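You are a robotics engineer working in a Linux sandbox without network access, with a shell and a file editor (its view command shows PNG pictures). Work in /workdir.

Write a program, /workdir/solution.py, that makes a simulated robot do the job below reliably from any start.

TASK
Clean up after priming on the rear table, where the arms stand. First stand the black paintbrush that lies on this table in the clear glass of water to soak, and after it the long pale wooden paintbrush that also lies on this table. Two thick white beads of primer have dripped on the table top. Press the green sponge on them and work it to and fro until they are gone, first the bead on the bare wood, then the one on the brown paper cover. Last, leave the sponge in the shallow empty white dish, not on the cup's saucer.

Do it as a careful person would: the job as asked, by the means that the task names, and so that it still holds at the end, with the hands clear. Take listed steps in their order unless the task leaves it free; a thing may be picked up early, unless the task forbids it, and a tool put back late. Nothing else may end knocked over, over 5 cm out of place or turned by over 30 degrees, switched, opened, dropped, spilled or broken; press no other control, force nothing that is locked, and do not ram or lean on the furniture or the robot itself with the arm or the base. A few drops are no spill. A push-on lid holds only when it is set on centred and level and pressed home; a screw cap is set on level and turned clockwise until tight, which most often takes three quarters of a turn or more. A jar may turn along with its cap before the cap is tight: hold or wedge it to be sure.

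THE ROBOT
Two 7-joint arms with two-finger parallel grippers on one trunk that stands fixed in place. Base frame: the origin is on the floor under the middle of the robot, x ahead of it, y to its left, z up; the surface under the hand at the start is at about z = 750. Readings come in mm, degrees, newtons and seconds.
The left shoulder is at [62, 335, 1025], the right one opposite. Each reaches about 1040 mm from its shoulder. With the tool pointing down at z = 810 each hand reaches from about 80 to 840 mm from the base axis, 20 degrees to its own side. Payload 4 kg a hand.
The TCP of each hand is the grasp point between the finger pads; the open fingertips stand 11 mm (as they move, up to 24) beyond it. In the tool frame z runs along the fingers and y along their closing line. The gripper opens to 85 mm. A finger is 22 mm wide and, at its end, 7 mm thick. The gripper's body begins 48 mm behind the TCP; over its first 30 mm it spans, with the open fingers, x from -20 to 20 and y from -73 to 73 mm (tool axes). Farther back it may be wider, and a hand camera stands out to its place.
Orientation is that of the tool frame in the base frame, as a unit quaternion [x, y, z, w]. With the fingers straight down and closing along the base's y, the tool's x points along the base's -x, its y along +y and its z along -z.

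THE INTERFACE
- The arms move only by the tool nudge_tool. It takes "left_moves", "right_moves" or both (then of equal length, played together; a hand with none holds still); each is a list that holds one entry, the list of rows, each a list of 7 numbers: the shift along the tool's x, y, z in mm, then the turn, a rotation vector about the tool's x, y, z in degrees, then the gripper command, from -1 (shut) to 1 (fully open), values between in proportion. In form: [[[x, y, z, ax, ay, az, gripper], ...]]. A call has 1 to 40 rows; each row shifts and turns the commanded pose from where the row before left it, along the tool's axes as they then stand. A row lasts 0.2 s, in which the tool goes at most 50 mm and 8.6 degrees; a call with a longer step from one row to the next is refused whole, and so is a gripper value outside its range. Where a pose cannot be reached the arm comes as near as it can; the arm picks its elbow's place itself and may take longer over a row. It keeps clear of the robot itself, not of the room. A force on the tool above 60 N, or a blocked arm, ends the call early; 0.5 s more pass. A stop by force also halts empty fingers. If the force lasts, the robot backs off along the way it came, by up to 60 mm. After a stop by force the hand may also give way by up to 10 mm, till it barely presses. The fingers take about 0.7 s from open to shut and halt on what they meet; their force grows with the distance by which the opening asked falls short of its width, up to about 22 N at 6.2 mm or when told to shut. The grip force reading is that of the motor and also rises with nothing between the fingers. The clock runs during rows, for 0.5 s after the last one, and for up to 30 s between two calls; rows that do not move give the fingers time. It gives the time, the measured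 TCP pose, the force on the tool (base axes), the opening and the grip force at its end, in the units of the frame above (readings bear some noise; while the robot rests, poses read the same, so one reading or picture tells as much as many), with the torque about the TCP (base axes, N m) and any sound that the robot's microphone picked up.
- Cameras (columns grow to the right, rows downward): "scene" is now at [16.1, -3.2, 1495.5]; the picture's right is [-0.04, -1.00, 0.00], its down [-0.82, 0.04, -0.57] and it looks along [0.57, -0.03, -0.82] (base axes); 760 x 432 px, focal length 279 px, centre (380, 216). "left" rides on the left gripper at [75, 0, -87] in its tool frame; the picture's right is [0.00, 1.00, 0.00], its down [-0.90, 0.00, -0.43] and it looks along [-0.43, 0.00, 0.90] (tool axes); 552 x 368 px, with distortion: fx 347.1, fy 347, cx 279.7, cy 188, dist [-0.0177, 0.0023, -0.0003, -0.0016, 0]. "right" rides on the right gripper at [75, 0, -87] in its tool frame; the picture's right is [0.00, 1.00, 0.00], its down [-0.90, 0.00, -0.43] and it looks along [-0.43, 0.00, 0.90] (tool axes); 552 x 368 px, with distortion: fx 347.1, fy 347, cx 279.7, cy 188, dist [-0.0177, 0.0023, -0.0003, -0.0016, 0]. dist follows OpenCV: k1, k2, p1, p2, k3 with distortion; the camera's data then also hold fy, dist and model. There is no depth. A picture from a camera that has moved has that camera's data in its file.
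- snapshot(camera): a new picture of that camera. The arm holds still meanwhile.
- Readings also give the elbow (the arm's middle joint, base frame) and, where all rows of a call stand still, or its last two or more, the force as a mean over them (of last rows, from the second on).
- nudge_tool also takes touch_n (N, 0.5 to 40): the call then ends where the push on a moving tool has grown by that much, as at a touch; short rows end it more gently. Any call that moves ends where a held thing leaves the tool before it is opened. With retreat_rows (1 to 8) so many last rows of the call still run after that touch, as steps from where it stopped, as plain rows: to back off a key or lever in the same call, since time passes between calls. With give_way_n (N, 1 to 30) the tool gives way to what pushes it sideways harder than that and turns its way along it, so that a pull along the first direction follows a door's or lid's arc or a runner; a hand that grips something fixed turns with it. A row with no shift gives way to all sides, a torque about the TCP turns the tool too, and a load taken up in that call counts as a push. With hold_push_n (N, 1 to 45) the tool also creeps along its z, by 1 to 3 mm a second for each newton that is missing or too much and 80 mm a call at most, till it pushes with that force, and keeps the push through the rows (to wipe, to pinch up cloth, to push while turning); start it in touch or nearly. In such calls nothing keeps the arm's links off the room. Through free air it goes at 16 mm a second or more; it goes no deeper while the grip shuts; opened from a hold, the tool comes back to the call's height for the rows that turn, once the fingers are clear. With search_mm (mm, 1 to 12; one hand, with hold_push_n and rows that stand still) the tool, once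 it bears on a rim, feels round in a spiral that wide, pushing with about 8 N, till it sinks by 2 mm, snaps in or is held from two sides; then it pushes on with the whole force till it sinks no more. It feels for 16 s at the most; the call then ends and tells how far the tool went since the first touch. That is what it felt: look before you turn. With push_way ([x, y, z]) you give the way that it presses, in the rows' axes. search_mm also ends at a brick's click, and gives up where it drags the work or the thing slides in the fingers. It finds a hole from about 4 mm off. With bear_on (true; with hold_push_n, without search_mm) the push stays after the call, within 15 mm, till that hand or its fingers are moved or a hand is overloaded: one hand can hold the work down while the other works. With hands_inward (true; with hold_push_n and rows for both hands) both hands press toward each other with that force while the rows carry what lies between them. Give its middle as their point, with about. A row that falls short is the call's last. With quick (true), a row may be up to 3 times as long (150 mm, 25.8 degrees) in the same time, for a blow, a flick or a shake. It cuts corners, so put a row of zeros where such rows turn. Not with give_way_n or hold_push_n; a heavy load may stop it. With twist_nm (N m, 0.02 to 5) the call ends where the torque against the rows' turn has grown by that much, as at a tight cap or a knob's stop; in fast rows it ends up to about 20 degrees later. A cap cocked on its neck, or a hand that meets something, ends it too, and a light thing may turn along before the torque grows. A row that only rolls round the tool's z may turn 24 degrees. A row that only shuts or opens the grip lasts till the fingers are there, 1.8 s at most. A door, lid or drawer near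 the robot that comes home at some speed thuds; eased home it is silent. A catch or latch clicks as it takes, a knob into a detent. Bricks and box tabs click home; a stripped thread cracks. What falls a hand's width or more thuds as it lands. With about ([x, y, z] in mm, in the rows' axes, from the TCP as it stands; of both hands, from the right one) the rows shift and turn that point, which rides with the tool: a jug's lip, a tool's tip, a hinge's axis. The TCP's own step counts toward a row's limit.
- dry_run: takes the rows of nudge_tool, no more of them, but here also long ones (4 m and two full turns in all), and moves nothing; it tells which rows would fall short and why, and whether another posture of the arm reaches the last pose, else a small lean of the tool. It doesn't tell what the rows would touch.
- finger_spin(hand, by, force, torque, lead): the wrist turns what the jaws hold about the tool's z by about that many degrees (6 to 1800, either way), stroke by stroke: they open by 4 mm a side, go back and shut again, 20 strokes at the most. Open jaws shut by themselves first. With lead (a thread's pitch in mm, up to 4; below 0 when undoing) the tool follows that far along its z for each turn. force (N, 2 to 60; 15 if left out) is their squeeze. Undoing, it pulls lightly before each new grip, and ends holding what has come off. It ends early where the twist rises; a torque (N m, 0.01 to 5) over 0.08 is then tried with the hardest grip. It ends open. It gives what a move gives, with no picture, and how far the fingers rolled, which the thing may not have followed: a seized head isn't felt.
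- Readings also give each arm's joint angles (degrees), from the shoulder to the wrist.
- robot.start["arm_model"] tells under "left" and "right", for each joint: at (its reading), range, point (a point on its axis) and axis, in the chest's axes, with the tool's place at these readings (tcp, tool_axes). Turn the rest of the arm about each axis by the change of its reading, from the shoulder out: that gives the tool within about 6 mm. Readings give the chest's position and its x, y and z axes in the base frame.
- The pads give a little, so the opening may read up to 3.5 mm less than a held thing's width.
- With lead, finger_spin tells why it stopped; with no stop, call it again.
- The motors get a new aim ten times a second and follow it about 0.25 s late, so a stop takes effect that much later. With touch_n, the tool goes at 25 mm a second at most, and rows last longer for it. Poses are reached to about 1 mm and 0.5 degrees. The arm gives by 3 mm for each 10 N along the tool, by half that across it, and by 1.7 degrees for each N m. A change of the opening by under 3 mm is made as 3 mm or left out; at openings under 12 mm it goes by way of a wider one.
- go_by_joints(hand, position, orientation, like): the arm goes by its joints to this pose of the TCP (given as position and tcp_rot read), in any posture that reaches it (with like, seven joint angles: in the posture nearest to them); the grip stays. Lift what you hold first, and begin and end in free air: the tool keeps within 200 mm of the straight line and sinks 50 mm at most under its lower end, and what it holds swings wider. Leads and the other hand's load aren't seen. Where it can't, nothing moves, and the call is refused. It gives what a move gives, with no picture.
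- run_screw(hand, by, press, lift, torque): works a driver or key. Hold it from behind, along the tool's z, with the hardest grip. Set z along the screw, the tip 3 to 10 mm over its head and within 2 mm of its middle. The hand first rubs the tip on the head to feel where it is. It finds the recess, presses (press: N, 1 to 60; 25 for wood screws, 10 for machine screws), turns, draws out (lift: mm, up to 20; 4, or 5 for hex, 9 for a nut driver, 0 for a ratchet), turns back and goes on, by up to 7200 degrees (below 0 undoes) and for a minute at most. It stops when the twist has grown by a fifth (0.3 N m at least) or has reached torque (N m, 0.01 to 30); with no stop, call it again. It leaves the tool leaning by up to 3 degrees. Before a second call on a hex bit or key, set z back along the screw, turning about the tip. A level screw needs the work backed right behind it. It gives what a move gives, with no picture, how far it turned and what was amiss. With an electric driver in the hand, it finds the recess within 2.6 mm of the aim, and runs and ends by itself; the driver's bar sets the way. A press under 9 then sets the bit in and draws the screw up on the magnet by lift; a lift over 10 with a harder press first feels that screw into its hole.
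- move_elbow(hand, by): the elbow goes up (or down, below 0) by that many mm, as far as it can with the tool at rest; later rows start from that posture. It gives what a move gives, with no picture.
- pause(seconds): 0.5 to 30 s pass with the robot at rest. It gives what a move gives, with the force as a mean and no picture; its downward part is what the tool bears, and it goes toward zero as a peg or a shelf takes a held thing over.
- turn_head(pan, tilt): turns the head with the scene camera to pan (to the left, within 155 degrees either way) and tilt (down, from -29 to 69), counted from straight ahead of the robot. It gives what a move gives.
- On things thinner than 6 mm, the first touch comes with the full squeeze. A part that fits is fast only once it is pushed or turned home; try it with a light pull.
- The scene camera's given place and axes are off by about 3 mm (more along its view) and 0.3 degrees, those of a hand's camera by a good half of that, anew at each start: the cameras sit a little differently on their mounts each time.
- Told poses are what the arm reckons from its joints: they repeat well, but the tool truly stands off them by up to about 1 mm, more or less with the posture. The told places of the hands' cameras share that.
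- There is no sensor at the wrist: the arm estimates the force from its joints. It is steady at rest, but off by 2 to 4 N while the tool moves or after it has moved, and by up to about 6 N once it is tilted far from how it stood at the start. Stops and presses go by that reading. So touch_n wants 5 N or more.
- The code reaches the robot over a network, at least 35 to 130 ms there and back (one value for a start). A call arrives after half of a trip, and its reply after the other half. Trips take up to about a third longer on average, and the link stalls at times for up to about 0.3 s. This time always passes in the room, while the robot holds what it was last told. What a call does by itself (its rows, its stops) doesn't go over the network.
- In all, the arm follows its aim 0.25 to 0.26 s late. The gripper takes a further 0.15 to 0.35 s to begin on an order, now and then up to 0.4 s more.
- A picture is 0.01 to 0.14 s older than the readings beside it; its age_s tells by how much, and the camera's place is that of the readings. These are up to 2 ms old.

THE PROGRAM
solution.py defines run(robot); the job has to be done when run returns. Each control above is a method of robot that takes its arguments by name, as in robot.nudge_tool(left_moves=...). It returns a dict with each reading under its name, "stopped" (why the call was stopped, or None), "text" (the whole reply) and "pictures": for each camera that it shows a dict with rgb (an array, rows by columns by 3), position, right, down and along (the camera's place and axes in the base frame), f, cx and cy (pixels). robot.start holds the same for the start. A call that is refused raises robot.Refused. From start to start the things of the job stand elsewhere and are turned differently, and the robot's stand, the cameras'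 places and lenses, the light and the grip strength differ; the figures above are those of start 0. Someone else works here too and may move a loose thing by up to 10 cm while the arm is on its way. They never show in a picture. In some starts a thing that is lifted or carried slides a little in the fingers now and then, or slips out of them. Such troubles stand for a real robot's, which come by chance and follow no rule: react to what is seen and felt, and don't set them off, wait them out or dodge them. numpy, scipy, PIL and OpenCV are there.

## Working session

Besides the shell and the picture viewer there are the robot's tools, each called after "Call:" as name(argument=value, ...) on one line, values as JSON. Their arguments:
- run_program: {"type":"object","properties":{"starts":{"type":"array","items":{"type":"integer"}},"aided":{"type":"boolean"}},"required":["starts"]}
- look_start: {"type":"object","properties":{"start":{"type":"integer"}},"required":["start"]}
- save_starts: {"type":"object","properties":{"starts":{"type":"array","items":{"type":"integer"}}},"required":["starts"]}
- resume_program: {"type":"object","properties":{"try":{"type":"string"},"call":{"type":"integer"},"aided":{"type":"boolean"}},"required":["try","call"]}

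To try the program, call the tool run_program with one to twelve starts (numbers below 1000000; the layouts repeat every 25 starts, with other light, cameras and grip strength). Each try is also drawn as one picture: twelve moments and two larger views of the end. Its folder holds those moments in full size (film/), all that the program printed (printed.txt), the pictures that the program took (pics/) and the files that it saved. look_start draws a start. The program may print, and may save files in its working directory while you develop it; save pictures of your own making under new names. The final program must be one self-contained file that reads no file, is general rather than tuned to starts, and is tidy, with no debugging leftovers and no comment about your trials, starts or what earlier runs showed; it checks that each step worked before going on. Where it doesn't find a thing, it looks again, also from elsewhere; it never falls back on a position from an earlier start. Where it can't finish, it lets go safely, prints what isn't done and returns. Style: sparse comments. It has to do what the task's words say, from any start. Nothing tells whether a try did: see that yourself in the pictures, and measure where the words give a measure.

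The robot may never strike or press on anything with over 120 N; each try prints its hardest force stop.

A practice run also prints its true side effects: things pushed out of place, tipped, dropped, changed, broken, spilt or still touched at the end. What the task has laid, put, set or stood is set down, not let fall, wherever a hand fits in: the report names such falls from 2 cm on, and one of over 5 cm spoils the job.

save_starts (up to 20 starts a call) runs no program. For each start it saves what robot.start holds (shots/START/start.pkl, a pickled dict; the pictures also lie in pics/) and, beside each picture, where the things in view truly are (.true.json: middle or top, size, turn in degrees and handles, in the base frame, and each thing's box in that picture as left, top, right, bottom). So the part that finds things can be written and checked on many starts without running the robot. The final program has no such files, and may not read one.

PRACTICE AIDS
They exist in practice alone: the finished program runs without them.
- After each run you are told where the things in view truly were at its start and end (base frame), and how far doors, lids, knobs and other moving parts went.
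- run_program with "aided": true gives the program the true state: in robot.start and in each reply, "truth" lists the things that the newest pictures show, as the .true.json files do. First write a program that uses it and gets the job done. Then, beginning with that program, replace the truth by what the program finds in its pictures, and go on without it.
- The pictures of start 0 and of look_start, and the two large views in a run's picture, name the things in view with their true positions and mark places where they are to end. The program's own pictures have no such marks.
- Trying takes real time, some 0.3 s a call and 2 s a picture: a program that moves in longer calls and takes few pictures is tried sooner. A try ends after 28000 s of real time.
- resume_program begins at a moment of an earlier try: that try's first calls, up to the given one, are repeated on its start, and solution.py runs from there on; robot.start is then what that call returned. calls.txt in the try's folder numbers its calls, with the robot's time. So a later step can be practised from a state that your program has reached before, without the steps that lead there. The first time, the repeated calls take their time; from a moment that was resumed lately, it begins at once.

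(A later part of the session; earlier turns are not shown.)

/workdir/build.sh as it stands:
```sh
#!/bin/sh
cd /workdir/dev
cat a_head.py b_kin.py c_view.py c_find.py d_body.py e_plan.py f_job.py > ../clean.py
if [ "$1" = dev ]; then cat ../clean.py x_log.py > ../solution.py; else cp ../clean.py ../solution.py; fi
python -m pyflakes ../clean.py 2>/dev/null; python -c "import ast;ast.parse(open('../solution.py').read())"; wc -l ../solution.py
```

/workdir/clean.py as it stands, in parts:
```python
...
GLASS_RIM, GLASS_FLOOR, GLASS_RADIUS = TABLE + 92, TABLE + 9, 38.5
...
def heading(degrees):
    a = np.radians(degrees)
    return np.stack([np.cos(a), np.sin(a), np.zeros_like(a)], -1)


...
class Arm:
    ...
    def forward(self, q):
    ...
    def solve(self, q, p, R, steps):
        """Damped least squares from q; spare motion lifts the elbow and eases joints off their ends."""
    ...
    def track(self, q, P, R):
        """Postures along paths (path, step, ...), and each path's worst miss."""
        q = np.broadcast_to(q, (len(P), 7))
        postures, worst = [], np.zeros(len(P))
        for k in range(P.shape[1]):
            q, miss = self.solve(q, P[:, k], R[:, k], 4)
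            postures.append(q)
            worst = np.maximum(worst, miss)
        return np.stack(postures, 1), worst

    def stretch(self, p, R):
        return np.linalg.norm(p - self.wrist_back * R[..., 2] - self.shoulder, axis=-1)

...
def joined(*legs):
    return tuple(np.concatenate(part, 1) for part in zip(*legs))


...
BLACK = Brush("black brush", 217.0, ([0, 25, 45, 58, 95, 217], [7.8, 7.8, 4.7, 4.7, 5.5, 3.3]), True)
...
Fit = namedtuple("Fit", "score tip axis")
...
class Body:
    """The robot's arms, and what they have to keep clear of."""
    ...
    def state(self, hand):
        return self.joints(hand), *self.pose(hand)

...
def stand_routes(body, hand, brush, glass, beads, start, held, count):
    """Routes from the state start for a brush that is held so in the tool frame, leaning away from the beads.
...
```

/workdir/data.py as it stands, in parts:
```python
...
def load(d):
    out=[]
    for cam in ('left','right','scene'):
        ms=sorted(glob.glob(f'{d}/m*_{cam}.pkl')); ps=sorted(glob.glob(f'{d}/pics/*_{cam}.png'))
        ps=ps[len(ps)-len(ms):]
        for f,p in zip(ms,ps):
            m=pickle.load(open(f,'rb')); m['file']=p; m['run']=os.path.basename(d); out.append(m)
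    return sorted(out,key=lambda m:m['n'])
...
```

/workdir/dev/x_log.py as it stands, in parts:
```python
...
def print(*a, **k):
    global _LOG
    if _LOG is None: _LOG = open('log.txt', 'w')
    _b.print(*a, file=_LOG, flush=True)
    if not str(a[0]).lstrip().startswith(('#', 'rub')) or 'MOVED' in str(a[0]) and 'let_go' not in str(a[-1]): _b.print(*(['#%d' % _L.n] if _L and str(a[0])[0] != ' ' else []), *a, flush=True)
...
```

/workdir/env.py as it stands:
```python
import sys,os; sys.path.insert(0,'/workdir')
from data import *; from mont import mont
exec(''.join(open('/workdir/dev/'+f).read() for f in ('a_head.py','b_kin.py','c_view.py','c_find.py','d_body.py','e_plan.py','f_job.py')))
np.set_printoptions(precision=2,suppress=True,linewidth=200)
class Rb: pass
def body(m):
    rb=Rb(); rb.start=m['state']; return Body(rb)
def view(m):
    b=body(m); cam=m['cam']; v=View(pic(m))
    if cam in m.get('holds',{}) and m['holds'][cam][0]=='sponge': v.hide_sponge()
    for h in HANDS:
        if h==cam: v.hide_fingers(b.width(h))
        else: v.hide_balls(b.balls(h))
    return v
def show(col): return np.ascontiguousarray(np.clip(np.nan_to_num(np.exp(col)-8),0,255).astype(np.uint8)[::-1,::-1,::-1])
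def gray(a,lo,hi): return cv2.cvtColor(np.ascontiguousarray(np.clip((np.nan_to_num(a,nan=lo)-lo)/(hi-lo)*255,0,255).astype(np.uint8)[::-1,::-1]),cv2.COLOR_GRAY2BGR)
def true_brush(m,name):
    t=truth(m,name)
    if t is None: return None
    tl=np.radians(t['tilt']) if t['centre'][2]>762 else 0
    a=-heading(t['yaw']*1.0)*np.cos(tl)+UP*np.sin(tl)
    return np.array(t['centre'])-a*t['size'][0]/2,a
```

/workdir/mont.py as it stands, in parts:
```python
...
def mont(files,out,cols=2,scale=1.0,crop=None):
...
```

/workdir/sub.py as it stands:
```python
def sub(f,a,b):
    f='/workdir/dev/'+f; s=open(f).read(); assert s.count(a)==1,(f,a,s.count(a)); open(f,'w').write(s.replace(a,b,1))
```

View /workdir/view/a.png

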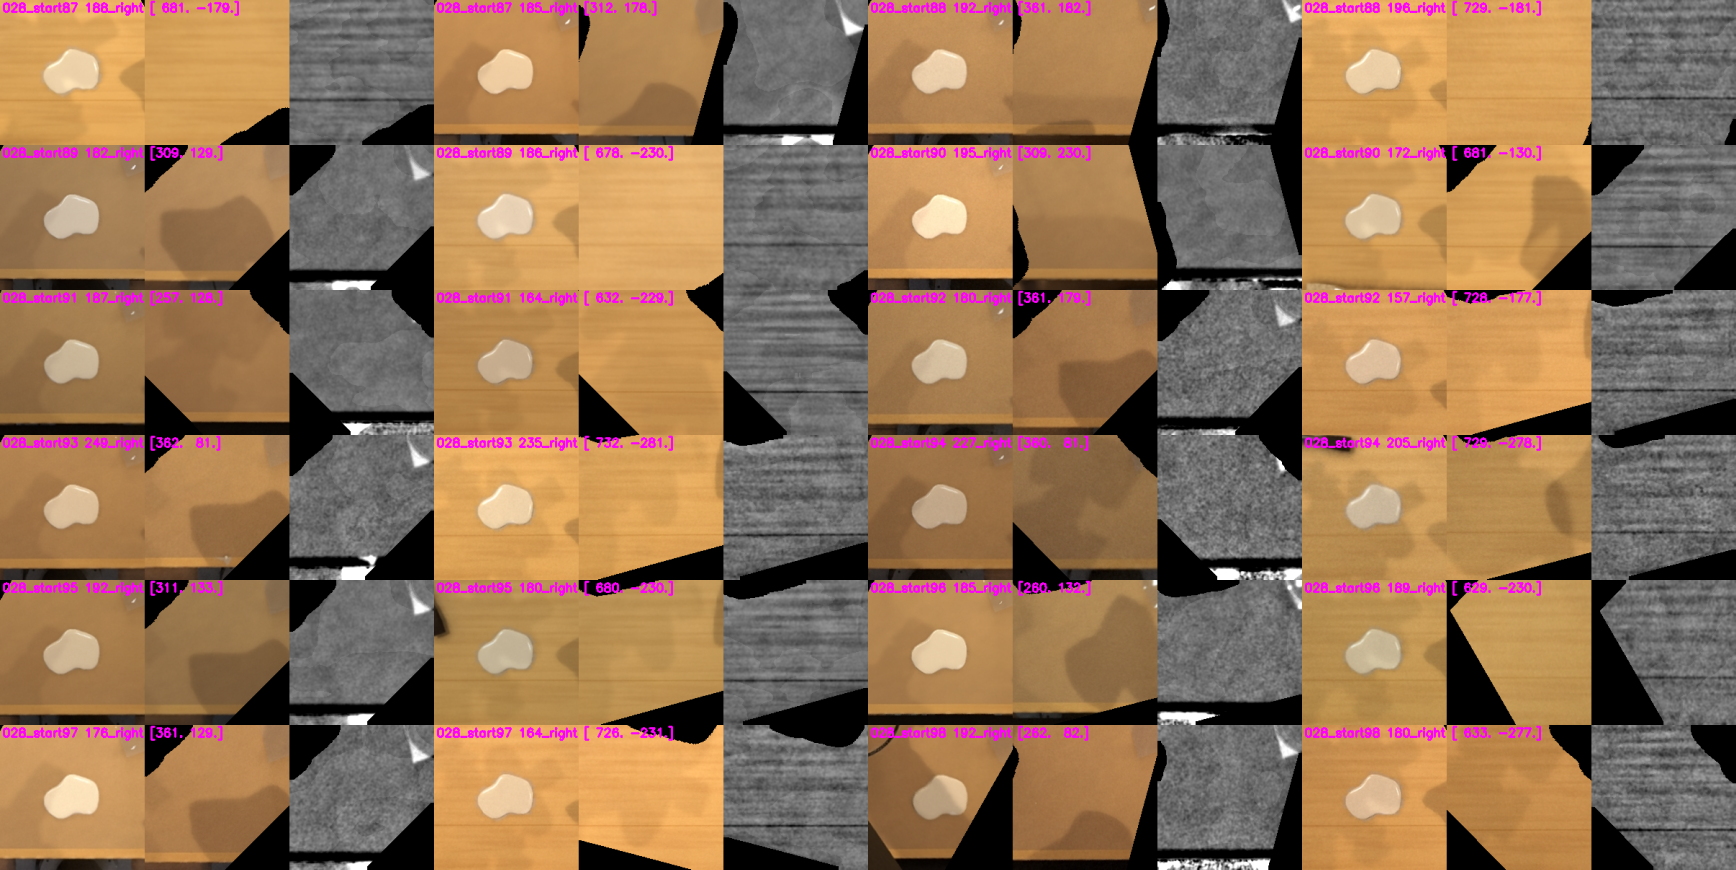

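```bash
cd /workdir; cat > /tmp/m.py <<'E'
import sys; sys.path.insert(0,'/workdir')
import cv2; from mont import mont
fs=['028_start94/pics/'+n for n in ('009_scene','031_right','035_right','044_left','065_scene','083_right')]+['028_start93/pics/'+n for n in ('030_left','037_right','046_left','060_scene','077_right','100_scene')]
ims=[]
for f in fs:
    im=cv2.resize(cv2.imread('/workdir/runs/'+f+'.png'),(552,368)); cv2.putText(im,f,(3,16),0,0.55,(255,0,255),2); ims.append(im)
mont(ims,'/workdir/view/a.png',3,1)
E
python /tmp/m.py; cat dev/x_resume.py; cat dev/x_resume2.py
```

```text
# ======== resume harness (development only)
_AM = {'left': {'at': [-12.05, 24.64, 28.85, 79.76, -11.83, 78.55, -138.99], 'range': [[-175.0, 175.0], [-126.0, 126.0], [-175.0, 175.0], [2.0, 145.0], [-175.0, 175.0], [-117.0, 117.0], [-175.0, 175.0]], 'point': [[60.0, 330.0, -128.4], [58.9, 335.3, 0.0], [143.3, 359.8, 191.2], [233.0, 373.2, 381.2], [391.1, 502.5, 338.6], [469.5, 570.5, 317.7], [469.7, 570.5, 150.2]], 'axis': [[0.0, 0.0, -1.0], [-0.2088, 0.978, 0.0], [0.4078, 0.0871, 0.9089], [-0.6118, 0.765, 0.2012], [0.7395, 0.6434, -0.1978], [-0.6563, 0.7545, 0.0002], [0.0004, 0.0006, -1.0]], 'slides': [False, False, False, False, False, False, False], 'tcp': [469.8, 570.5, 8.2], 'tool_axes': [[-1.0, -0.0001, -0.0004], [-0.0001, 1.0, 0.0006], [0.0004, 0.0006, -1.0]]}, 'right': {'at': [-43.13, 26.47, -90.22, 88.42, 26.55, 91.46, 133.6], 'range': [[-175.0, 175.0], [-126.0, 126.0], [-175.0, 175.0], [2.0, 145.0], [-175.0, 175.0], [-117.0, 117.0], [-175.0, 175.0]], 'point': [[60.0, -330.0, -128.4], [56.3, -333.9, 0.0], [120.4, -402.7, 188.3], [184.7, -462.9, 379.5], [324.2, -308.2, 387.8], [397.2, -231.4, 390.6], [397.3, -231.3, 223.2]], 'axis': [[0.0, 0.0, 1.0], [0.6836, 0.7298, 0.0], [-0.3253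, 0.3047, -0.8952], [-0.656, 0.6091, 0.4457], [-0.6898, -0.7235, -0.0264], [-0.7238, 0.69, -0.0013], [-0.0016, 0.0002, 1.0]], 'slides': [False, False, False, False, False, False, False], 'tcp': [397.6, -231.4, 81.1], 'tool_axes': [[-1.0, 0.0005, -0.0016], [0.0005, 1.0, -0.0002], [0.0016, -0.0002, -1.0]]}}
def run(robot):
    global _L
    robot.start.setdefault('arm_model', _AM)
    _L = Logged(robot)
    job = Job(_L); body = job.body
    body.opening['left'] = 0
    print(' pose', body.pose('left'), body.width('left'))
    seen = Find(1.0, np.array([746.0, 338, 755]), -heading(72.0))
    job.note(GLASS, Find(1.0, np.array([355.0, 294, GLASS_RIM - 1]), heading(0.0)))
    job.beads = [Bead(Find(1, np.array([630.0, -179, 750]), heading(0.0)), None), Bead(Find(1, np.array([257.0, 183, 750]), heading(0.0)), None)]
    tip = seen.at - seen.axis * BLACK.length / 2
    job.take_hold('left', BLACK.name, at_height(seen.at, TABLE), brush_balls(BLACK, tip, seen.axis))
    job.handled.append(BLACK)
    held = in_tool(BLACK, seen, *body.pose('left'))
    print(' held', repr(held), repr(job.holds))
    job.stand('left', BLACK, held)
    print(' standing', job.standing())


# ======== resume harness (development only)
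_AM = {'left': {'at': [-12.05, 24.64, 28.85, 79.76, -11.83, 78.55, -138.99], 'range': [[-175.0, 175.0], [-126.0, 126.0], [-175.0, 175.0], [2.0, 145.0], [-175.0, 175.0], [-117.0, 117.0], [-175.0, 175.0]], 'point': [[60.0, 330.0, -128.4], [58.9, 335.3, 0.0], [143.3, 359.8, 191.2], [233.0, 373.2, 381.2], [391.1, 502.5, 338.6], [469.5, 570.5, 317.7], [469.7, 570.5, 150.2]], 'axis': [[0.0, 0.0, -1.0], [-0.2088, 0.978, 0.0], [0.4078, 0.0871, 0.9089], [-0.6118, 0.765, 0.2012], [0.7395, 0.6434, -0.1978], [-0.6563, 0.7545, 0.0002], [0.0004, 0.0006, -1.0]], 'slides': [False, False, False, False, False, False, False], 'tcp': [469.8, 570.5, 8.2], 'tool_axes': [[-1.0, -0.0001, -0.0004], [-0.0001, 1.0, 0.0006], [0.0004, 0.0006, -1.0]]}, 'right': {'at': [-43.13, 26.47, -90.22, 88.42, 26.55, 91.46, 133.6], 'range': [[-175.0, 175.0], [-126.0, 126.0], [-175.0, 175.0], [2.0, 145.0], [-175.0, 175.0], [-117.0, 117.0], [-175.0, 175.0]], 'point': [[60.0, -330.0, -128.4], [56.3, -333.9, 0.0], [120.4, -402.7, 188.3], [184.7, -462.9, 379.5], [324.2, -308.2, 387.8], [397.2, -231.4, 390.6], [397.3, -231.3, 223.2]], 'axis': [[0.0, 0.0, 1.0], [0.6836, 0.7298, 0.0], [-0.3253, 0.3047, -0.8952], [-0.656, 0.6091, 0.4457], [-0.6898, -0.7235, -0.0264], [-0.7238, 0.69, -0.0013], [-0.0016, 0.0002, 1.0]], 'slides': [False, False, False, False, False, False, False], 'tcp': [397.6, -231.4, 81.1], 'tool_axes': [[-1.0, 0.0005, -0.0016], [0.0005, 1.0, -0.0002], [0.0016, -0.0002, -1.0]]}}
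def run(robot):
    global _L
    robot.start.setdefault('arm_model', _AM)
    _L = Logged(robot)
    job = Job(_L); body = job.body
    body.opening['left'] = 0
    print(' pose', body.pose('left'), body.width('left'))
    job.note(GLASS, Find(1.0, np.array([355.0, 294, GLASS_RIM - 1]), heading(0.0)))
    job.beads = [Bead(Find(1, np.array([630.0, -179, 750]), heading(0.0)), None), Bead(Find(1, np.array([257.0, 183, 750]), heading(0.0)), None)]
    held = Fit(1.0, np.array([141.8, 0.6, 20.7]), np.array([-1.0, 0, 0]))
    job.holds['left'] = Hold(BLACK.name, 11.2, np.array([-11.2, -31.4, 25.2]), frame(heading(72.0), -UP))
    body.load['left'] = brush_balls(BLACK, held.tip, held.axis)
    job.handled.append(BLACK)
    keep = body.back_off
    def once(*a): body.back_off = keep
    body.back_off = once
    job.stand('left', BLACK, held)
    print(' standing', job.standing())
```

View /workdir/view/a.png

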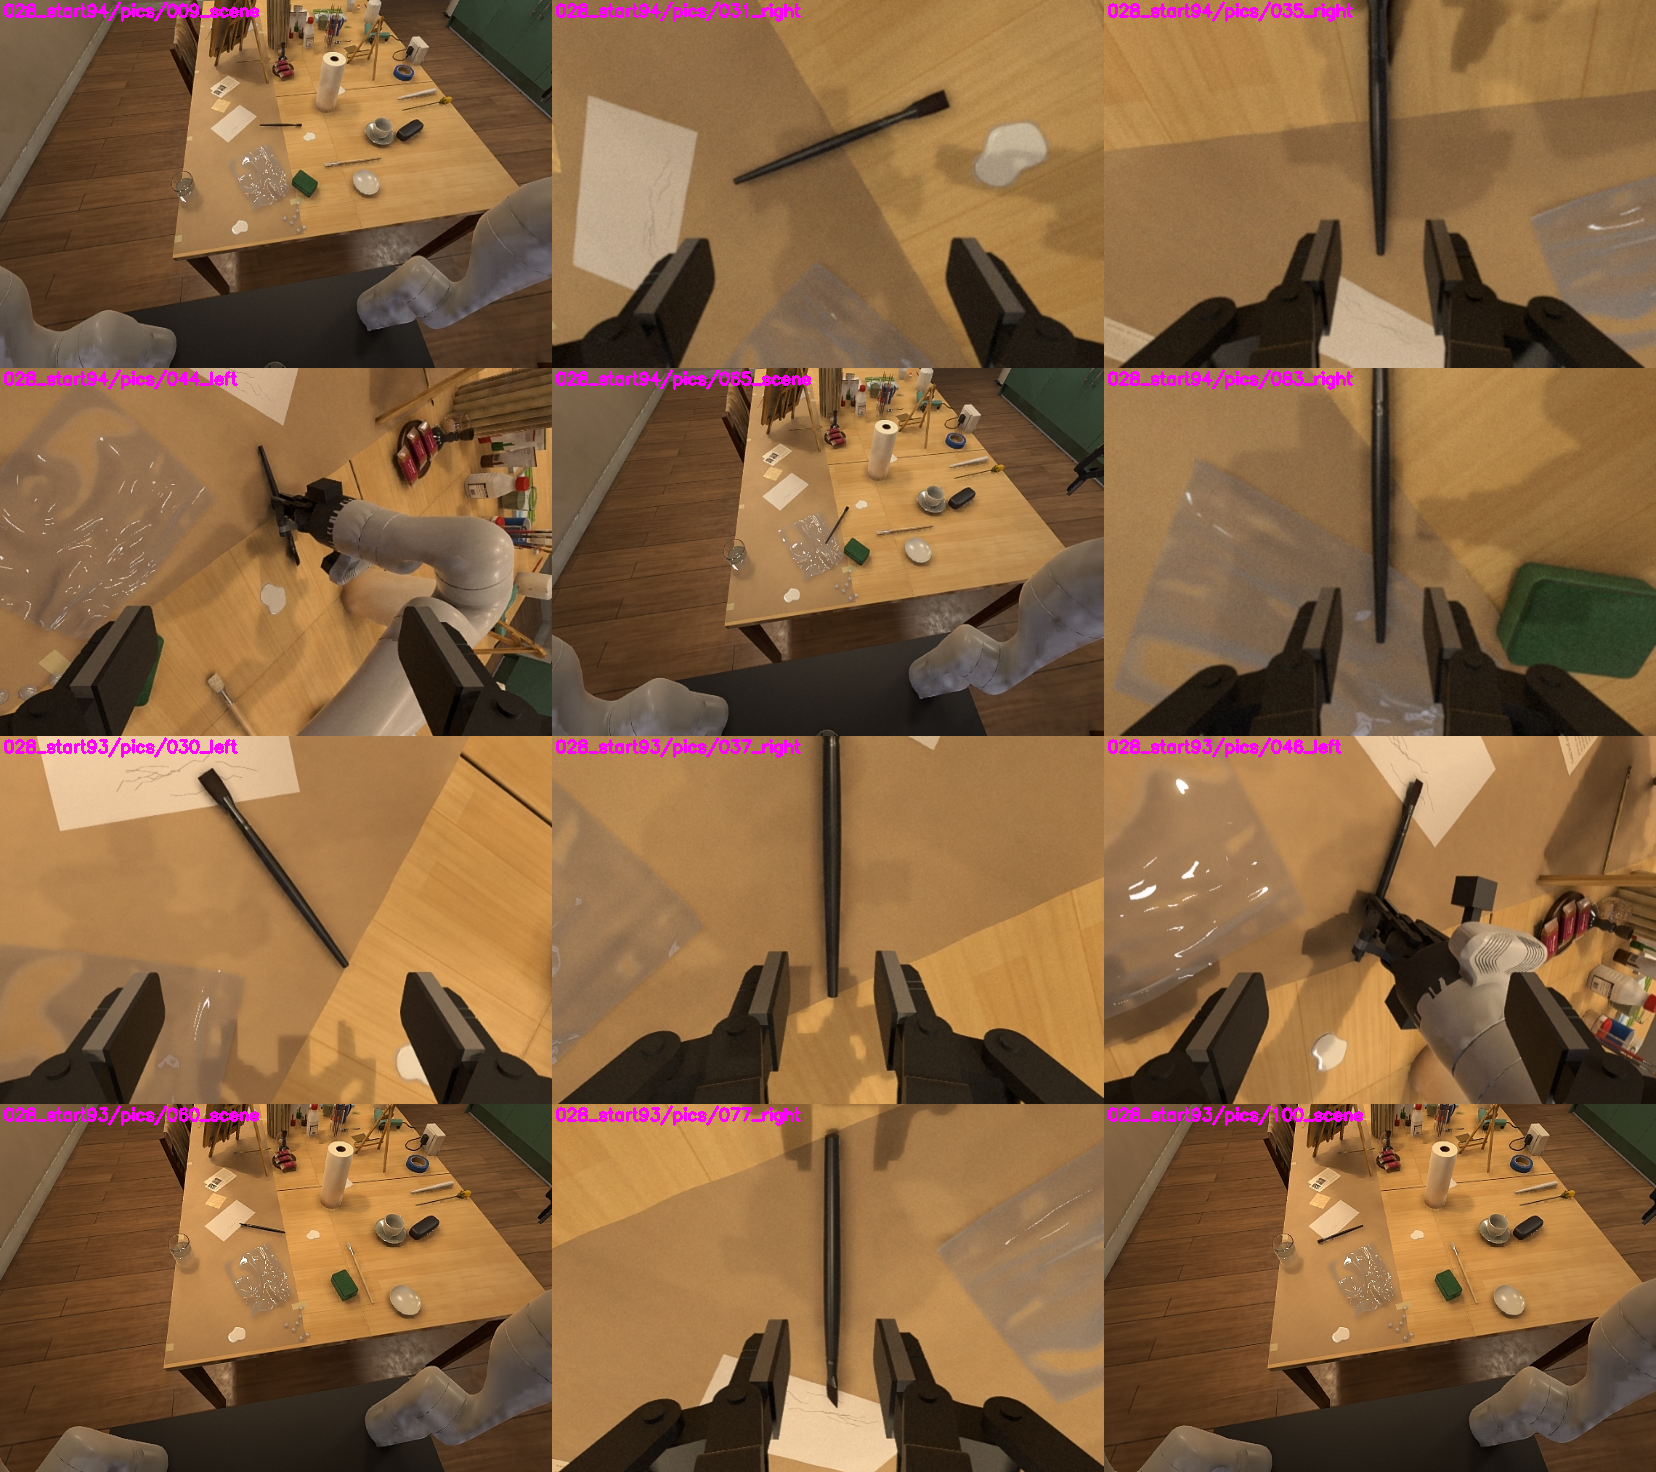

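```bash
cd /workdir; cp solution.py old/clean_v3.py; cat > solution.py <<'E'
import pickle
def run(robot):
    pickle.dump({k: v for k, v in robot.start.items() if k != 'pictures'}, open('state.pk', 'wb'))
    print({k: v for k, v in robot.start.items() if k not in ('pictures', 'arm_model', 'text')})
E
```

```text
(no output)
```

Call:
resume_program(try="028_start94", call=38)

```text
start 94: the program ran to its end; ended at 75 s after 0 calls; force stops 0; side effects: black brush is still touched; picture: runs/029_start94/film.png
truly, at the start (base frame, mm): flat paintbrush middle [815.0, -148.0, 755.0], turned -98.0 degrees; brush water glass middle [512.0, 283.0, 796.0], turned 174.0 degrees; bristle paintbrush middle [567.0, -445.0, 756.0], turned 90.0 degrees; sponge middle [487.0, -200.0, 766.0]; drip dish middle [461.0, -464.0, 758.0], turned -112.0 degrees; plastic wrapping film middle [558.0, -20.0, 754.0], its own corners [[720.0, -74.0, 758.0], [642.0, 129.0, 754.0], [404.0, 24.0, 762.0], [475.0, -129.0, 782.0]], 90% lying open
truly, at the end (base frame, mm): flat paintbrush middle [806.0, -167.0, 850.0], turned -97.0 degrees; brush water glass middle [512.0, 283.0, 796.0], turned 174.0 degrees; bristle paintbrush middle [567.0, -445.0, 756.0], turned 90.0 degrees; sponge middle [487.0, -200.0, 766.0]; drip dish middle [461.0, -464.0, 758.0], turned -112.0 degrees; kitchen roll middle [919.0, -412.0, 862.0], turned 90.0 degrees; pencil sketch middle [870.0, 89.0, 750.0], its own corners [[989.0, 56.0, 750.0], [847.0, 211.0, 750.0], [751.0, 123.0, 750.0], [893.0, -32.0, 750.0]], 100% lying open; plastic wrapping film middle [558.0, -20.0, 754.0], its own corners [[720.0, -74.0, 758.0], [642.0, 129.0, 754.0], [404.0, 24.0, 762.0], [475.0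, -129.0, 782.0]], 90% lying open; gold leaf backing card middle [997.0, 159.0, 750.0], turned 150.0 degrees; easel prop leg middle [1186.0, -73.0, 952.0], turned to 42.7 degrees (shut 0.0, open 43.0); wrapped biscuit middle [1228.0, -220.0, 769.0], turned -78.0 degrees
truly, parts that move: easel prop leg turns from 0 (shut) to 43 (open) degrees: 42.7 at the start, 42.7 to 42.7 on the way, 42.7 at the end
{'stopped': None, 'time': 75.2, 'left_position': [273.9, 662.2, 1160.0], 'left_tcp_rot': [0.867, 0.498, 0.001, 0.0], 'left_ft_force': [1.1, -1.2, -0.3], 'left_moment': [0.23, 0.17, -0.02], 'left_opening': 85.3, 'left_grip_force': 0.1, 'left_joint angles': [-22.4, 13.1, 47.4, 74.2, -9.8, 96.6, 8.2], 'left_elbow': [150.1, 375.0, 1433.9], 'right_position': [805.2, -154.5, 869.3], 'right_tcp_rot': [-0.662, 0.742, 0.034, 0.105], 'right_ft_force': [-0.1, -0.9, -0.6], 'right_moment': [0.2, 0.09, -0.07], 'right_opening': 10.4, 'right_grip_force': 37.9, 'right_joint angles': [9.3, 77.5, 2.1, 2.3, -11.8, 92.0, -106.8], 'right_elbow': [466.0, -269.0, 1116.0], "right joints allow a turn about the tool's z of": [60.0, -280.0], 'chest position': [-0.0, -0.0, 1024.7], 'chest axes': [[1.0, 0.0, 0.0], [0.0, 1.0, 0.0], [0.0, 0.0, 1.0]], 'head pan, tilt': [-7.9, 56.0]}
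```

```bash
cd /workdir; cp old/clean_v3.py solution.py; ls runs | tail -2
```

```text
028_start98
029_start94
```

```bash
cd /workdir; cat > /tmp/t.py <<'E'
import sys; sys.path.insert(0,'/workdir')
from env import *
import pickle,glob
st=pickle.load(open('runs/029_start94/state.pk','rb'))
if 'arm_model' not in st:
    exec(open('dev/x_resume.py').read().split('def run')[0]); st['arm_model']=_AM
rb=Rb(); rb.start=st; b=Body(rb); arm=b.arms['right']
q,p,R=b.state('right')
print('fk err',arm.forward(q)[0]-p,'stretch',arm.stretch(p,R),'miss',arm.solve(q[None],p[None],R[None],4))
b.posts['glass']=(np.array([512,283,841.]),40.5,GLASS_RIM); b.posts['roll']=(np.array([919,-412,975.]),58,978)
b.opening['right']=0
ax=-heading(-97.0); c=np.array([806,-167,850.]); held=Fit(1,R.T@(c-ax*108-p),R.T@ax); print(held)
r=stand_routes(b,'right',BLACK,np.array([512,283,841.]),[],b.state('right'),held,100)
print(np.sort(r.cost)[:8])
if r.P is not None:
    P,RR=joined((np.tile(p,(len(r.P),1,1)),np.tile(R,(len(r.P),1,1,1))),(r.P,r.R))
    qq=np.broadcast_to(q,(len(P),7)); M=[]
    for k in range(P.shape[1]):
        qq,m=arm.solve(qq,P[:,k],RR[:,k],4); M.append(m)
    M=np.array(M).T; print(np.percentile(M,[0,10,50],axis=0).round(1)); print((M[:,1:].max(1)<1.5).sum(),(M[:,2:].max(1)<1.5).sum(),(M[:,4:].max(1)<1.5).sum())
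E
python /tmp/t.py
```

```text
fk err [ 0.01  0.18 -0.18] stretch 730.7353780674816 miss (array([[   9.31,   76.73,    2.35,    5.  ,  -12.07,   91.03, -106.53]]), array([8.73]))
Fit(score=1, tip=array([121.76,  -0.68,  -5.2 ]), axis=array([-0.98,  0.  ,  0.2 ]))
[inf inf inf inf inf inf inf inf]
[[8.7 0.  0.  0.  0.  0.  0.  0.  0.  0.  0.  0.  0.  0.  0.  0.  0.  0.  0.  0.  0.  0.  0.  0. ]
 [8.7 0.  0.  0.  0.  0.  0.  0.  0.  0.  0.  0.  0.  0.  0.  0.  0.  0.  0.  0.  0.  0.  0.  0. ]
 [8.7 0.  0.  0.  0.  0.  0.  0.  0.  0.  0.  0.  0.  0.  0.  0.  0.  0.  0.  0.  0.  0.  0.  0. ]]
257 259 264
```

```bash
cd /workdir; grep -n "track(" dev/[a-f]_*.py; cat > /tmp/e.py <<'E'
from sub import sub
sub('b_kin.py', '''        """Postures along paths (path, step, ...), and each path's worst miss."""
        q = np.broadcast_to(q, (len(P), 7))
        postures, worst = [], np.zeros(len(P))
        for k in range(P.shape[1]):
''', '''        """Postures along paths (path, step, ...) that begin at the posture q, and each path's worst miss."""
        q = np.broadcast_to(q, (len(P), 7))
        postures, worst = [q], np.zeros(len(P))
        for k in range(1, P.shape[1]):
''')
E
python /tmp/e.py; python /tmp/t.py | head -3; ./build.sh; awk 'length>120' clean.py; cp clean.py old/clean_v4.py
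```

```text
dev/b_kin.py:62:    def track(self, q, P, R):
dev/d_body.py:54:        Q, miss = arm.track(q, P, R)
fk err [ 0.01  0.18 -0.18] stretch 730.7353780674816 miss (array([[   9.31,   76.73,    2.35,    5.  ,  -12.07,   91.03, -106.53]]), array([8.73]))
Fit(score=1, tip=array([121.76,  -0.68,  -5.2 ]), axis=array([-0.98,  0.  ,  0.2 ]))
[2.01 2.19 2.32 2.36 2.39 2.62 2.64 2.68]
1506 ../solution.py
```

Call:
run_program(starts=[99,100,101,102,103,104,105,106,107,108,109,119])

```text
start 99: the program ran to its end; ended at 363 s after 177 calls; force stops 0; side effects: none; picture: runs/030_start99/film.png
truly, at the start (base frame, mm): flat paintbrush middle [772.0, -114.0, 755.0], turned -61.0 degrees; brush water glass middle [430.0, 213.0, 796.0], turned 106.0 degrees; bristle paintbrush middle [403.0, -292.0, 756.0], turned 75.0 degrees; sponge middle [525.0, -434.0, 766.0]; drip dish middle [271.0, -564.0, 758.0], turned -119.0 degrees; coffee cup middle [598.0, -633.0, 783.0], turned -55.0 degrees; saucer middle [591.0, -623.0, 760.0], turned 90.0 degrees; glasses case lid middle [583.0, -778.0, 779.0], turned to -0.0 degrees (shut 0.0, open 95.0); glasses case middle [583.0, -778.0, 759.0], turned 114.0 degrees; plastic wrapping film middle [458.0, -20.0, 754.0], its own corners [[620.0, -74.0, 758.0], [542.0, 129.0, 754.0], [304.0, 24.0, 762.0], [375.0, -129.0, 782.0]], 90% lying open; kitchen roll middle [819.0, -412.0, 862.0], turned 90.0 degrees
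truly, at the end (base frame, mm): flat paintbrush middle [413.0, 243.0, 850.0], turned -59.0 degrees; brush water glass middle [430.0, 213.0, 796.0], turned 106.0 degrees; bristle paintbrush middle [471.0, 183.0, 876.0], turned 154.0 degrees; sponge middle [269.0, -566.0, 779.0]; drip dish middle [270.0, -565.0, 758.0], turned -119.0 degrees
truly, parts that move: glasses case lid turns from 0 (shut) to 95 (open) degrees: -0 at the start, -0 to -0 on the way, -0 at the end; easel prop leg turns from 0 (shut) to 43 (open) degrees: 42.7 at the start, 42.7 to 42.7 on the way, 42.7 at the end
Done: find the two beads
Done: stand the black brush in the glass
Done: stand the pale brush in the glass
Done: wipe the bead off the wood
Done: wipe the bead off the paper
Done: leave the sponge in the dish
Done: check the brushes and clear the hands

start 100: the program ran to its end; ended at 358 s after 174 calls; force stops 0; side effects: none; picture: runs/030_start100/film.png
truly, at the start (base frame, mm): flat paintbrush middle [673.0, 10.0, 755.0], turned 95.0 degrees; brush water glass middle [541.0, 286.0, 796.0], turned -149.0 degrees; bristle paintbrush middle [598.0, -395.0, 756.0], turned 9.0 degrees; sponge middle [496.0, -214.0, 766.0]; drip dish middle [302.0, -251.0, 758.0], turned -109.0 degrees; plastic wrapping film middle [458.0, 80.0, 754.0], its own corners [[620.0, 26.0, 758.0], [542.0, 230.0, 754.0], [304.0, 124.0, 762.0], [375.0, -29.0, 782.0]], 90% lying open
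truly, at the end (base frame, mm): flat paintbrush middle [534.0, 252.0, 849.0], turned 75.0 degrees; brush water glass middle [541.0, 286.0, 796.0], turned -149.0 degrees; bristle paintbrush middle [564.0, 334.0, 876.0], turned -123.0 degrees; sponge middle [305.0, -248.0, 777.0]; drip dish middle [302.0, -251.0, 758.0], turned -109.0 degrees
truly, parts that move: easel prop leg turns from 0 (shut) to 43 (open) degrees: 42.7 at the start, 42.7 to 42.7 on the way, 42.7 at the end; glasses case lid turns from 0 (shut) to 95 (open) degrees: -0 at the start, -0 to -0 on the way, -0 at the end
Done: find the two beads
Done: stand the black brush in the glass
Done: stand the pale brush in the glass
Done: wipe the bead off the wood
Done: wipe the bead off the paper
Done: leave the sponge in the dish
Done: check the brushes and clear the hands

start 101: the program ran to its end; ended at 373 s after 177 calls; force stops 0; side effects: none; picture: runs/030_start101/film.png
truly, at the start (base frame, mm): flat paintbrush middle [763.0, 272.0, 755.0], turned 39.0 degrees; brush water glass middle [579.0, 230.0, 796.0], turned 173.0 degrees; bristle paintbrush middle [651.0, -361.0, 756.0], turned -179.0 degrees; sponge middle [598.0, -169.0, 766.0]; drip dish middle [367.0, -401.0, 758.0], turned 162.0 degrees; glass pebble middle [367.0, -86.0, 753.0], turned 170.0 degrees
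truly, at the end (base frame, mm): flat paintbrush middle [584.0, 195.0, 849.0], turned 102.0 degrees; brush water glass middle [579.0, 230.0, 796.0], turned 173.0 degrees; bristle paintbrush middle [573.0, 281.0, 876.0], turned -75.0 degrees; sponge middle [366.0, -404.0, 779.0]; drip dish middle [367.0, -401.0, 758.0], turned 162.0 degrees
truly, parts that move: glasses case lid turns from 0 (shut) to 95 (open) degrees: -0 at the start, -0 to -0 on the way, -0 at the end; easel prop leg turns from 0 (shut) to 43 (open) degrees: 42.7 at the start, 42.7 to 42.7 on the way, 42.7 at the end
Done: find the two beads
Done: stand the black brush in the glass
Done: stand the pale brush in the glass
Done: wipe the bead off the wood
Done: wipe the bead off the paper
Done: leave the sponge in the dish
Done: check the brushes and clear the hands

start 102: the program ran to its end; ended at 385 s after 201 calls; force stops 0; side effects: none; picture: runs/030_start102/film.png
truly, at the start (base frame, mm): flat paintbrush middle [759.0, 418.0, 755.0], turned 87.0 degrees; brush water glass middle [399.0, 466.0, 796.0], turned -176.0 degrees; bristle paintbrush middle [676.0, -260.0, 756.0], turned -175.0 degrees; sponge middle [523.0, -174.0, 766.0]; drip dish middle [466.0, -384.0, 758.0], turned -27.0 degrees
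truly, at the end (base frame, mm): flat paintbrush middle [387.0, 499.0, 849.0], turned -65.0 degrees; brush water glass middle [399.0, 466.0, 796.0], turned -176.0 degrees; bristle paintbrush middle [370.0, 507.0, 876.0], turned -66.0 degrees; sponge middle [471.0, -382.0, 777.0]; drip dish middle [466.0, -384.0, 758.0], turned -27.0 degrees
truly, parts that move: glasses case lid turns from 0 (shut) to 95 (open) degrees: -0 at the start, -0 to -0 on the way, -0 at the end
Done: find the two beads
Done: stand the black brush in the glass
Done: stand the pale brush in the glass
Done: wipe the bead off the wood
Done: wipe the bead off the paper
Done: leave the sponge in the dish
Done: check the brushes and clear the hands

start 103: the program ran to its end; ended at 373 s after 178 calls; force stops 0; side effects: none; picture: runs/030_start103/film.png
truly, at the start (base frame, mm): flat paintbrush middle [680.0, 11.0, 755.0], turned 100.0 degrees; brush water glass middle [437.0, 316.0, 796.0], turned 124.0 degrees; bristle paintbrush middle [581.0, -402.0, 756.0], turned 19.0 degrees; sponge middle [231.0, -236.0, 766.0]; drip dish middle [436.0, -609.0, 758.0], turned 154.0 degrees; plastic wrapping film middle [458.0, 30.0, 754.0], its own corners [[620.0, -24.0, 758.0], [542.0, 180.0, 754.0], [304.0, 74.0, 762.0], [375.0, -79.0, 782.0]], 90% lying open; coffee cup middle [598.0, -583.0, 783.0], turned -55.0 degrees; kitchen roll middle [819.0, -361.0, 862.0], turned 90.0 degrees
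truly, at the end (base frame, mm): flat paintbrush middle [430.0, 351.0, 849.0], turned -74.0 degrees; brush water glass middle [437.0, 316.0, 796.0], turned 124.0 degrees; bristle paintbrush middle [468.0, 276.0, 874.0], turned 135.0 degrees; sponge middle [436.0, -609.0, 779.0]; drip dish middle [436.0, -609.0, 758.0], turned 154.0 degrees
truly, parts that move: easel prop leg turns from 0 (shut) to 43 (open) degrees: 42.7 at the start, 42.7 to 42.7 on the way, 42.7 at the end; glasses case lid turns from 0 (shut) to 95 (open) degrees: -0 at the start, -0 to -0 on the way, -0 at the end
Done: find the two beads
Done: stand the black brush in the glass
Done: stand the pale brush in the glass
Done: wipe the bead off the wood
Done: wipe the bead off the paper
Done: leave the sponge in the dish
Done: check the brushes and clear the hands

start 104: the program ran to its end; ended at 426 s after 222 calls; force stops 0; side effects: none; picture: runs/030_start104/film.png
truly, at the start (base frame, mm): flat paintbrush middle [852.0, 324.0, 755.0], turned -83.0 degrees; brush water glass middle [665.0, 290.0, 796.0], turned -150.0 degrees; bristle paintbrush middle [716.0, -307.0, 756.0], turned -178.0 degrees; sponge middle [684.0, -96.0, 766.0]; drip dish middle [455.0, -511.0, 758.0], turned 68.0 degrees; glass pebble middle [418.0, 4.0, 753.0], turned -70.0 degrees
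truly, at the end (base frame, mm): flat paintbrush middle [671.0, 325.0, 849.0], turned -103.0 degrees; brush water glass middle [665.0, 290.0, 796.0], turned -150.0 degrees; bristle paintbrush middle [672.0, 239.0, 879.0], turned 89.0 degrees; sponge middle [458.0, -511.0, 779.0]; drip dish middle [455.0, -511.0, 758.0], turned 68.0 degrees
truly, parts that move: glasses case lid turns from 0 (shut) to 95 (open) degrees: -0 at the start, -0 to -0 on the way, -0 at the end
Done: find the two beads
Done: stand the black brush in the glass
Done: stand the pale brush in the glass
Done: wipe the bead off the wood
Done: wipe the bead off the paper
Done: leave the sponge in the dish
Done: check the brushes and clear the hands

start 105: the program ran to its end; ended at 348 s after 182 calls; force stops 0; side effects: none; picture: runs/030_start105/film.png
truly, at the start (base frame, mm): flat paintbrush middle [741.0, 406.0, 755.0], turned 17.0 degrees; brush water glass middle [440.0, 417.0, 796.0], turned 98.0 degrees; bristle paintbrush middle [640.0, -308.0, 756.0], turned 3.0 degrees; sponge middle [521.0, -203.0, 766.0]; drip dish middle [403.0, -382.0, 758.0], turned -13.0 degrees; plastic wrapping film middle [508.0, 180.0, 754.0], its own corners [[670.0, 126.0, 758.0], [592.0, 329.0, 754.0], [354.0, 224.0, 762.0], [425.0, 71.0, 782.0]], 90% lying open
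truly, at the end (base frame, mm): flat paintbrush middle [429.0, 450.0, 850.0], turned -75.0 degrees; brush water glass middle [440.0, 417.0, 796.0], turned 98.0 degrees; bristle paintbrush middle [442.0, 467.0, 878.0], turned -80.0 degrees; sponge middle [405.0, -381.0, 779.0]; drip dish middle [403.0, -382.0, 758.0], turned -13.0 degrees
truly, parts that move: glasses case lid turns from 0 (shut) to 95 (open) degrees: -0 at the start, -0 to -0 on the way, -0 at the end; easel prop leg turns from 0 (shut) to 43 (open) degrees: 42.7 at the start, 42.7 to 42.7 on the way, 42.7 at the end
Done: find the two beads
Done: stand the black brush in the glass
Done: stand the pale brush in the glass
Done: wipe the bead off the wood
Done: wipe the bead off the paper
Done: leave the sponge in the dish
Done: check the brushes and clear the hands

start 106: the program ran to its end; ended at 314 s after 163 calls; force stops 0; side effects: none; picture: runs/030_start106/film.png
truly, at the start (base frame, mm): flat paintbrush middle [717.0, 45.0, 755.0], turned -104.0 degrees; brush water glass middle [347.0, 270.0, 796.0], turned 19.0 degrees; bristle paintbrush middle [399.0, -260.0, 756.0], turned 14.0 degrees; sponge middle [514.0, -406.0, 766.0]; drip dish middle [337.0, -439.0, 758.0], turned 54.0 degrees; glass pebble middle [369.0, -111.0, 753.0], turned 90.0 degrees; plastic wrapping film middle [508.0, 30.0, 754.0], its own corners [[670.0, -24.0, 758.0], [592.0, 180.0, 754.0], [354.0, 74.0, 762.0], [425.0, -79.0, 782.0]], 90% lying open; coffee cup middle [648.0, -583.0, 783.0], turned -55.0 degrees; saucer middle [641.0, -573.0, 760.0], turned 90.0 degrees
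truly, at the end (base frame, mm): flat paintbrush middle [344.0, 305.0, 849.0], turned -89.0 degrees; brush water glass middle [347.0, 270.0, 796.0], turned 19.0 degrees; bristle paintbrush middle [356.0, 321.0, 876.0], turned -88.0 degrees; sponge middle [338.0, -442.0, 778.0]; drip dish middle [337.0, -439.0, 758.0], turned 54.0 degrees
truly, parts that move: easel prop leg turns from 0 (shut) to 43 (open) degrees: 42.7 at the start, 42.7 to 42.7 on the way, 42.7 at the end; glasses case lid turns from 0 (shut) to 95 (open) degrees: -0 at the start, -0 to -0 on the way, -0 at the end
Done: find the two beads
Done: stand the black brush in the glass
Done: stand the pale brush in the glass
Done: wipe the bead off the wood
Done: wipe the bead off the paper
Done: leave the sponge in the dish
Done: check the brushes and clear the hands

start 107: the program ran to its end; ended at 305 s after 155 calls; force stops 0; side effects: none; picture: runs/030_start107/film.png
truly, at the start (base frame, mm): flat paintbrush middle [711.0, 377.0, 755.0], turned -46.0 degrees; brush water glass middle [381.0, 388.0, 796.0], turned -159.0 degrees; bristle paintbrush middle [570.0, -237.0, 756.0], turned 170.0 degrees; sponge middle [440.0, -118.0, 766.0]; drip dish middle [300.0, -435.0, 758.0], turned 176.0 degrees; plastic wrapping film middle [508.0, 130.0, 754.0], its own corners [[670.0, 76.0, 758.0], [592.0, 280.0, 754.0], [354.0, 174.0, 762.0], [425.0, 21.0, 782.0]], 90% lying open; coffee cup middle [648.0, -483.0, 783.0], turned -55.0 degrees; saucer middle [641.0, -473.0, 760.0], turned 90.0 degrees; kitchen roll middle [869.0, -261.0, 862.0], turned 90.0 degrees; pencil sketch middle [820.0, 240.0, 750.0], its own corners [[939.0, 206.0, 750.0], [797.0, 361.0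, 750.0], [701.0, 273.0, 750.0], [843.0, 118.0, 750.0]], 100% lying open
truly, at the end (base frame, mm): flat paintbrush middle [369.0, 421.0, 850.0], turned -72.0 degrees; brush water glass middle [381.0, 388.0, 796.0], turned -159.0 degrees; bristle paintbrush middle [380.0, 438.0, 878.0], turned -76.0 degrees; sponge middle [301.0, -436.0, 779.0]; drip dish middle [300.0, -435.0, 758.0], turned 176.0 degrees
truly, parts that move: glasses case lid turns from 0 (shut) to 95 (open) degrees: -0 at the start, -0 to -0 on the way, -0 at the end; easel prop leg turns from 0 (shut) to 43 (open) degrees: 42.7 at the start, 42.7 to 42.7 on the way, 42.7 at the end
Done: find the two beads
Done: stand the black brush in the glass
Done: stand the pale brush in the glass
Done: wipe the bead off the wood
Done: wipe the bead off the paper
Done: leave the sponge in the dish
Done: check the brushes and clear the hands

start 108: the program ran to its end; ended at 426 s after 222 calls; force stops 0; side effects: none; picture: runs/030_start108/film.png
truly, at the start (base frame, mm): flat paintbrush middle [846.0, 78.0, 755.0], turned -98.0 degrees; brush water glass middle [477.0, 376.0, 796.0], turned -5.0 degrees; bristle paintbrush middle [696.0, -275.0, 756.0], turned -161.0 degrees; sponge middle [416.0, -147.0, 766.0]; drip dish middle [366.0, -341.0, 758.0], turned 85.0 degrees; coffee cup middle [698.0, -483.0, 783.0], turned -55.0 degrees; saucer middle [691.0, -473.0, 760.0], turned 90.0 degrees
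truly, at the end (base frame, mm): flat paintbrush middle [496.0, 406.0, 850.0], turned -126.0 degrees; brush water glass middle [477.0, 377.0, 796.0], turned -5.0 degrees; bristle paintbrush middle [514.0, 412.0, 877.0], turned -123.0 degrees; sponge middle [369.0, -340.0, 779.0]; drip dish middle [366.0, -341.0, 758.0], turned 85.0 degrees
truly, parts that move: easel prop leg turns from 0 (shut) to 43 (open) degrees: 42.7 at the start, 42.7 to 42.7 on the way, 42.7 at the end; glasses case lid turns from 0 (shut) to 95 (open) degrees: -0 at the start, -0 to -0 on the way, -0 at the end
Done: find the two beads
Done: stand the black brush in the glass
Done: stand the pale brush in the glass
Done: wipe the bead off the wood
Done: wipe the bead off the paper
Done: leave the sponge in the dish
Done: check the brushes and clear the hands

start 109: the program ran to its end; ended at 359 s after 176 calls; force stops 0; side effects: none; picture: runs/030_start109/film.png
truly, at the start (base frame, mm): flat paintbrush middle [631.0, -157.0, 755.0], turned 5.0 degrees; brush water glass middle [675.0, 264.0, 796.0], turned -136.0 degrees; bristle paintbrush middle [608.0, -431.0, 756.0], turned 12.0 degrees; sponge middle [372.0, -309.0, 766.0]; drip dish middle [476.0, -593.0, 758.0], turned 73.0 degrees; plastic wrapping film middle [558.0, -20.0, 754.0], its own corners [[720.0, -74.0, 758.0], [642.0, 130.0, 754.0], [404.0, 24.0, 762.0], [475.0, -129.0, 782.0]], 90% lying open
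truly, at the end (base frame, mm): flat paintbrush middle [658.0, 295.0, 849.0], turned -65.0 degrees; brush water glass middle [675.0, 264.0, 796.0], turned -136.0 degrees; bristle paintbrush middle [715.0, 233.0, 875.0], turned 133.0 degrees; sponge middle [476.0, -595.0, 779.0]; drip dish middle [476.0, -593.0, 758.0], turned 73.0 degrees
truly, parts that move: glasses case lid turns from 0 (shut) to 95 (open) degrees: -0 at the start, -0 to -0 on the way, -0 at the end; easel prop leg turns from 0 (shut) to 43 (open) degrees: 42.7 at the start, 42.7 to 42.7 on the way, 42.7 at the end
Done: find the two beads
Done: stand the black brush in the glass
Done: stand the pale brush in the glass
Done: wipe the bead off the wood
Done: wipe the bead off the paper
Done: leave the sponge in the dish
Done: check the brushes and clear the hands

start 119: the program ran to its end; ended at 310 s after 157 calls; force stops 0; side effects: none; picture: runs/030_start119/film.png
truly, at the start (base frame, mm): flat paintbrush middle [815.0, -148.0, 755.0], turned -98.0 degrees; brush water glass middle [512.0, 283.0, 796.0], turned 174.0 degrees; bristle paintbrush middle [567.0, -445.0, 756.0], turned 90.0 degrees; sponge middle [487.0, -200.0, 766.0]; drip dish middle [461.0, -464.0, 758.0], turned -112.0 degrees; plastic wrapping film middle [558.0, -20.0, 754.0], its own corners [[720.0, -74.0, 758.0], [642.0, 130.0, 754.0], [404.0, 24.0, 762.0], [475.0, -129.0, 782.0]], 90% lying open; glass pebble middle [419.0, -161.0, 753.0], turned 90.0 degrees
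truly, at the end (base frame, mm): flat paintbrush middle [495.0, 314.0, 850.0], turned -58.0 degrees; brush water glass middle [512.0, 283.0, 796.0], turned 174.0 degrees; bristle paintbrush middle [559.0, 263.0, 875.0], turned 166.0 degrees; sponge middle [464.0, -461.0, 778.0]; drip dish middle [461.0, -464.0, 758.0], turned -112.0 degrees
truly, parts that move: easel prop leg turns from 0 (shut) to 43 (open) degrees: 42.7 at the start, 42.7 to 42.7 on the way, 42.7 at the end; glasses case lid turns from 0 (shut) to 95 (open) degrees: -0 at the start, -0 to -0 on the way, -0 at the end
Done: find the two beads
Done: stand the black brush in the glass
Done: stand the pale brush in the glass
Done: wipe the bead off the wood
Done: wipe the bead off the paper
Done: leave the sponge in the dish
Done: check the brushes and clear the hands
```

```bash
cd /workdir; python verify.py 'runs/030*'
```

```text
(no output)
```

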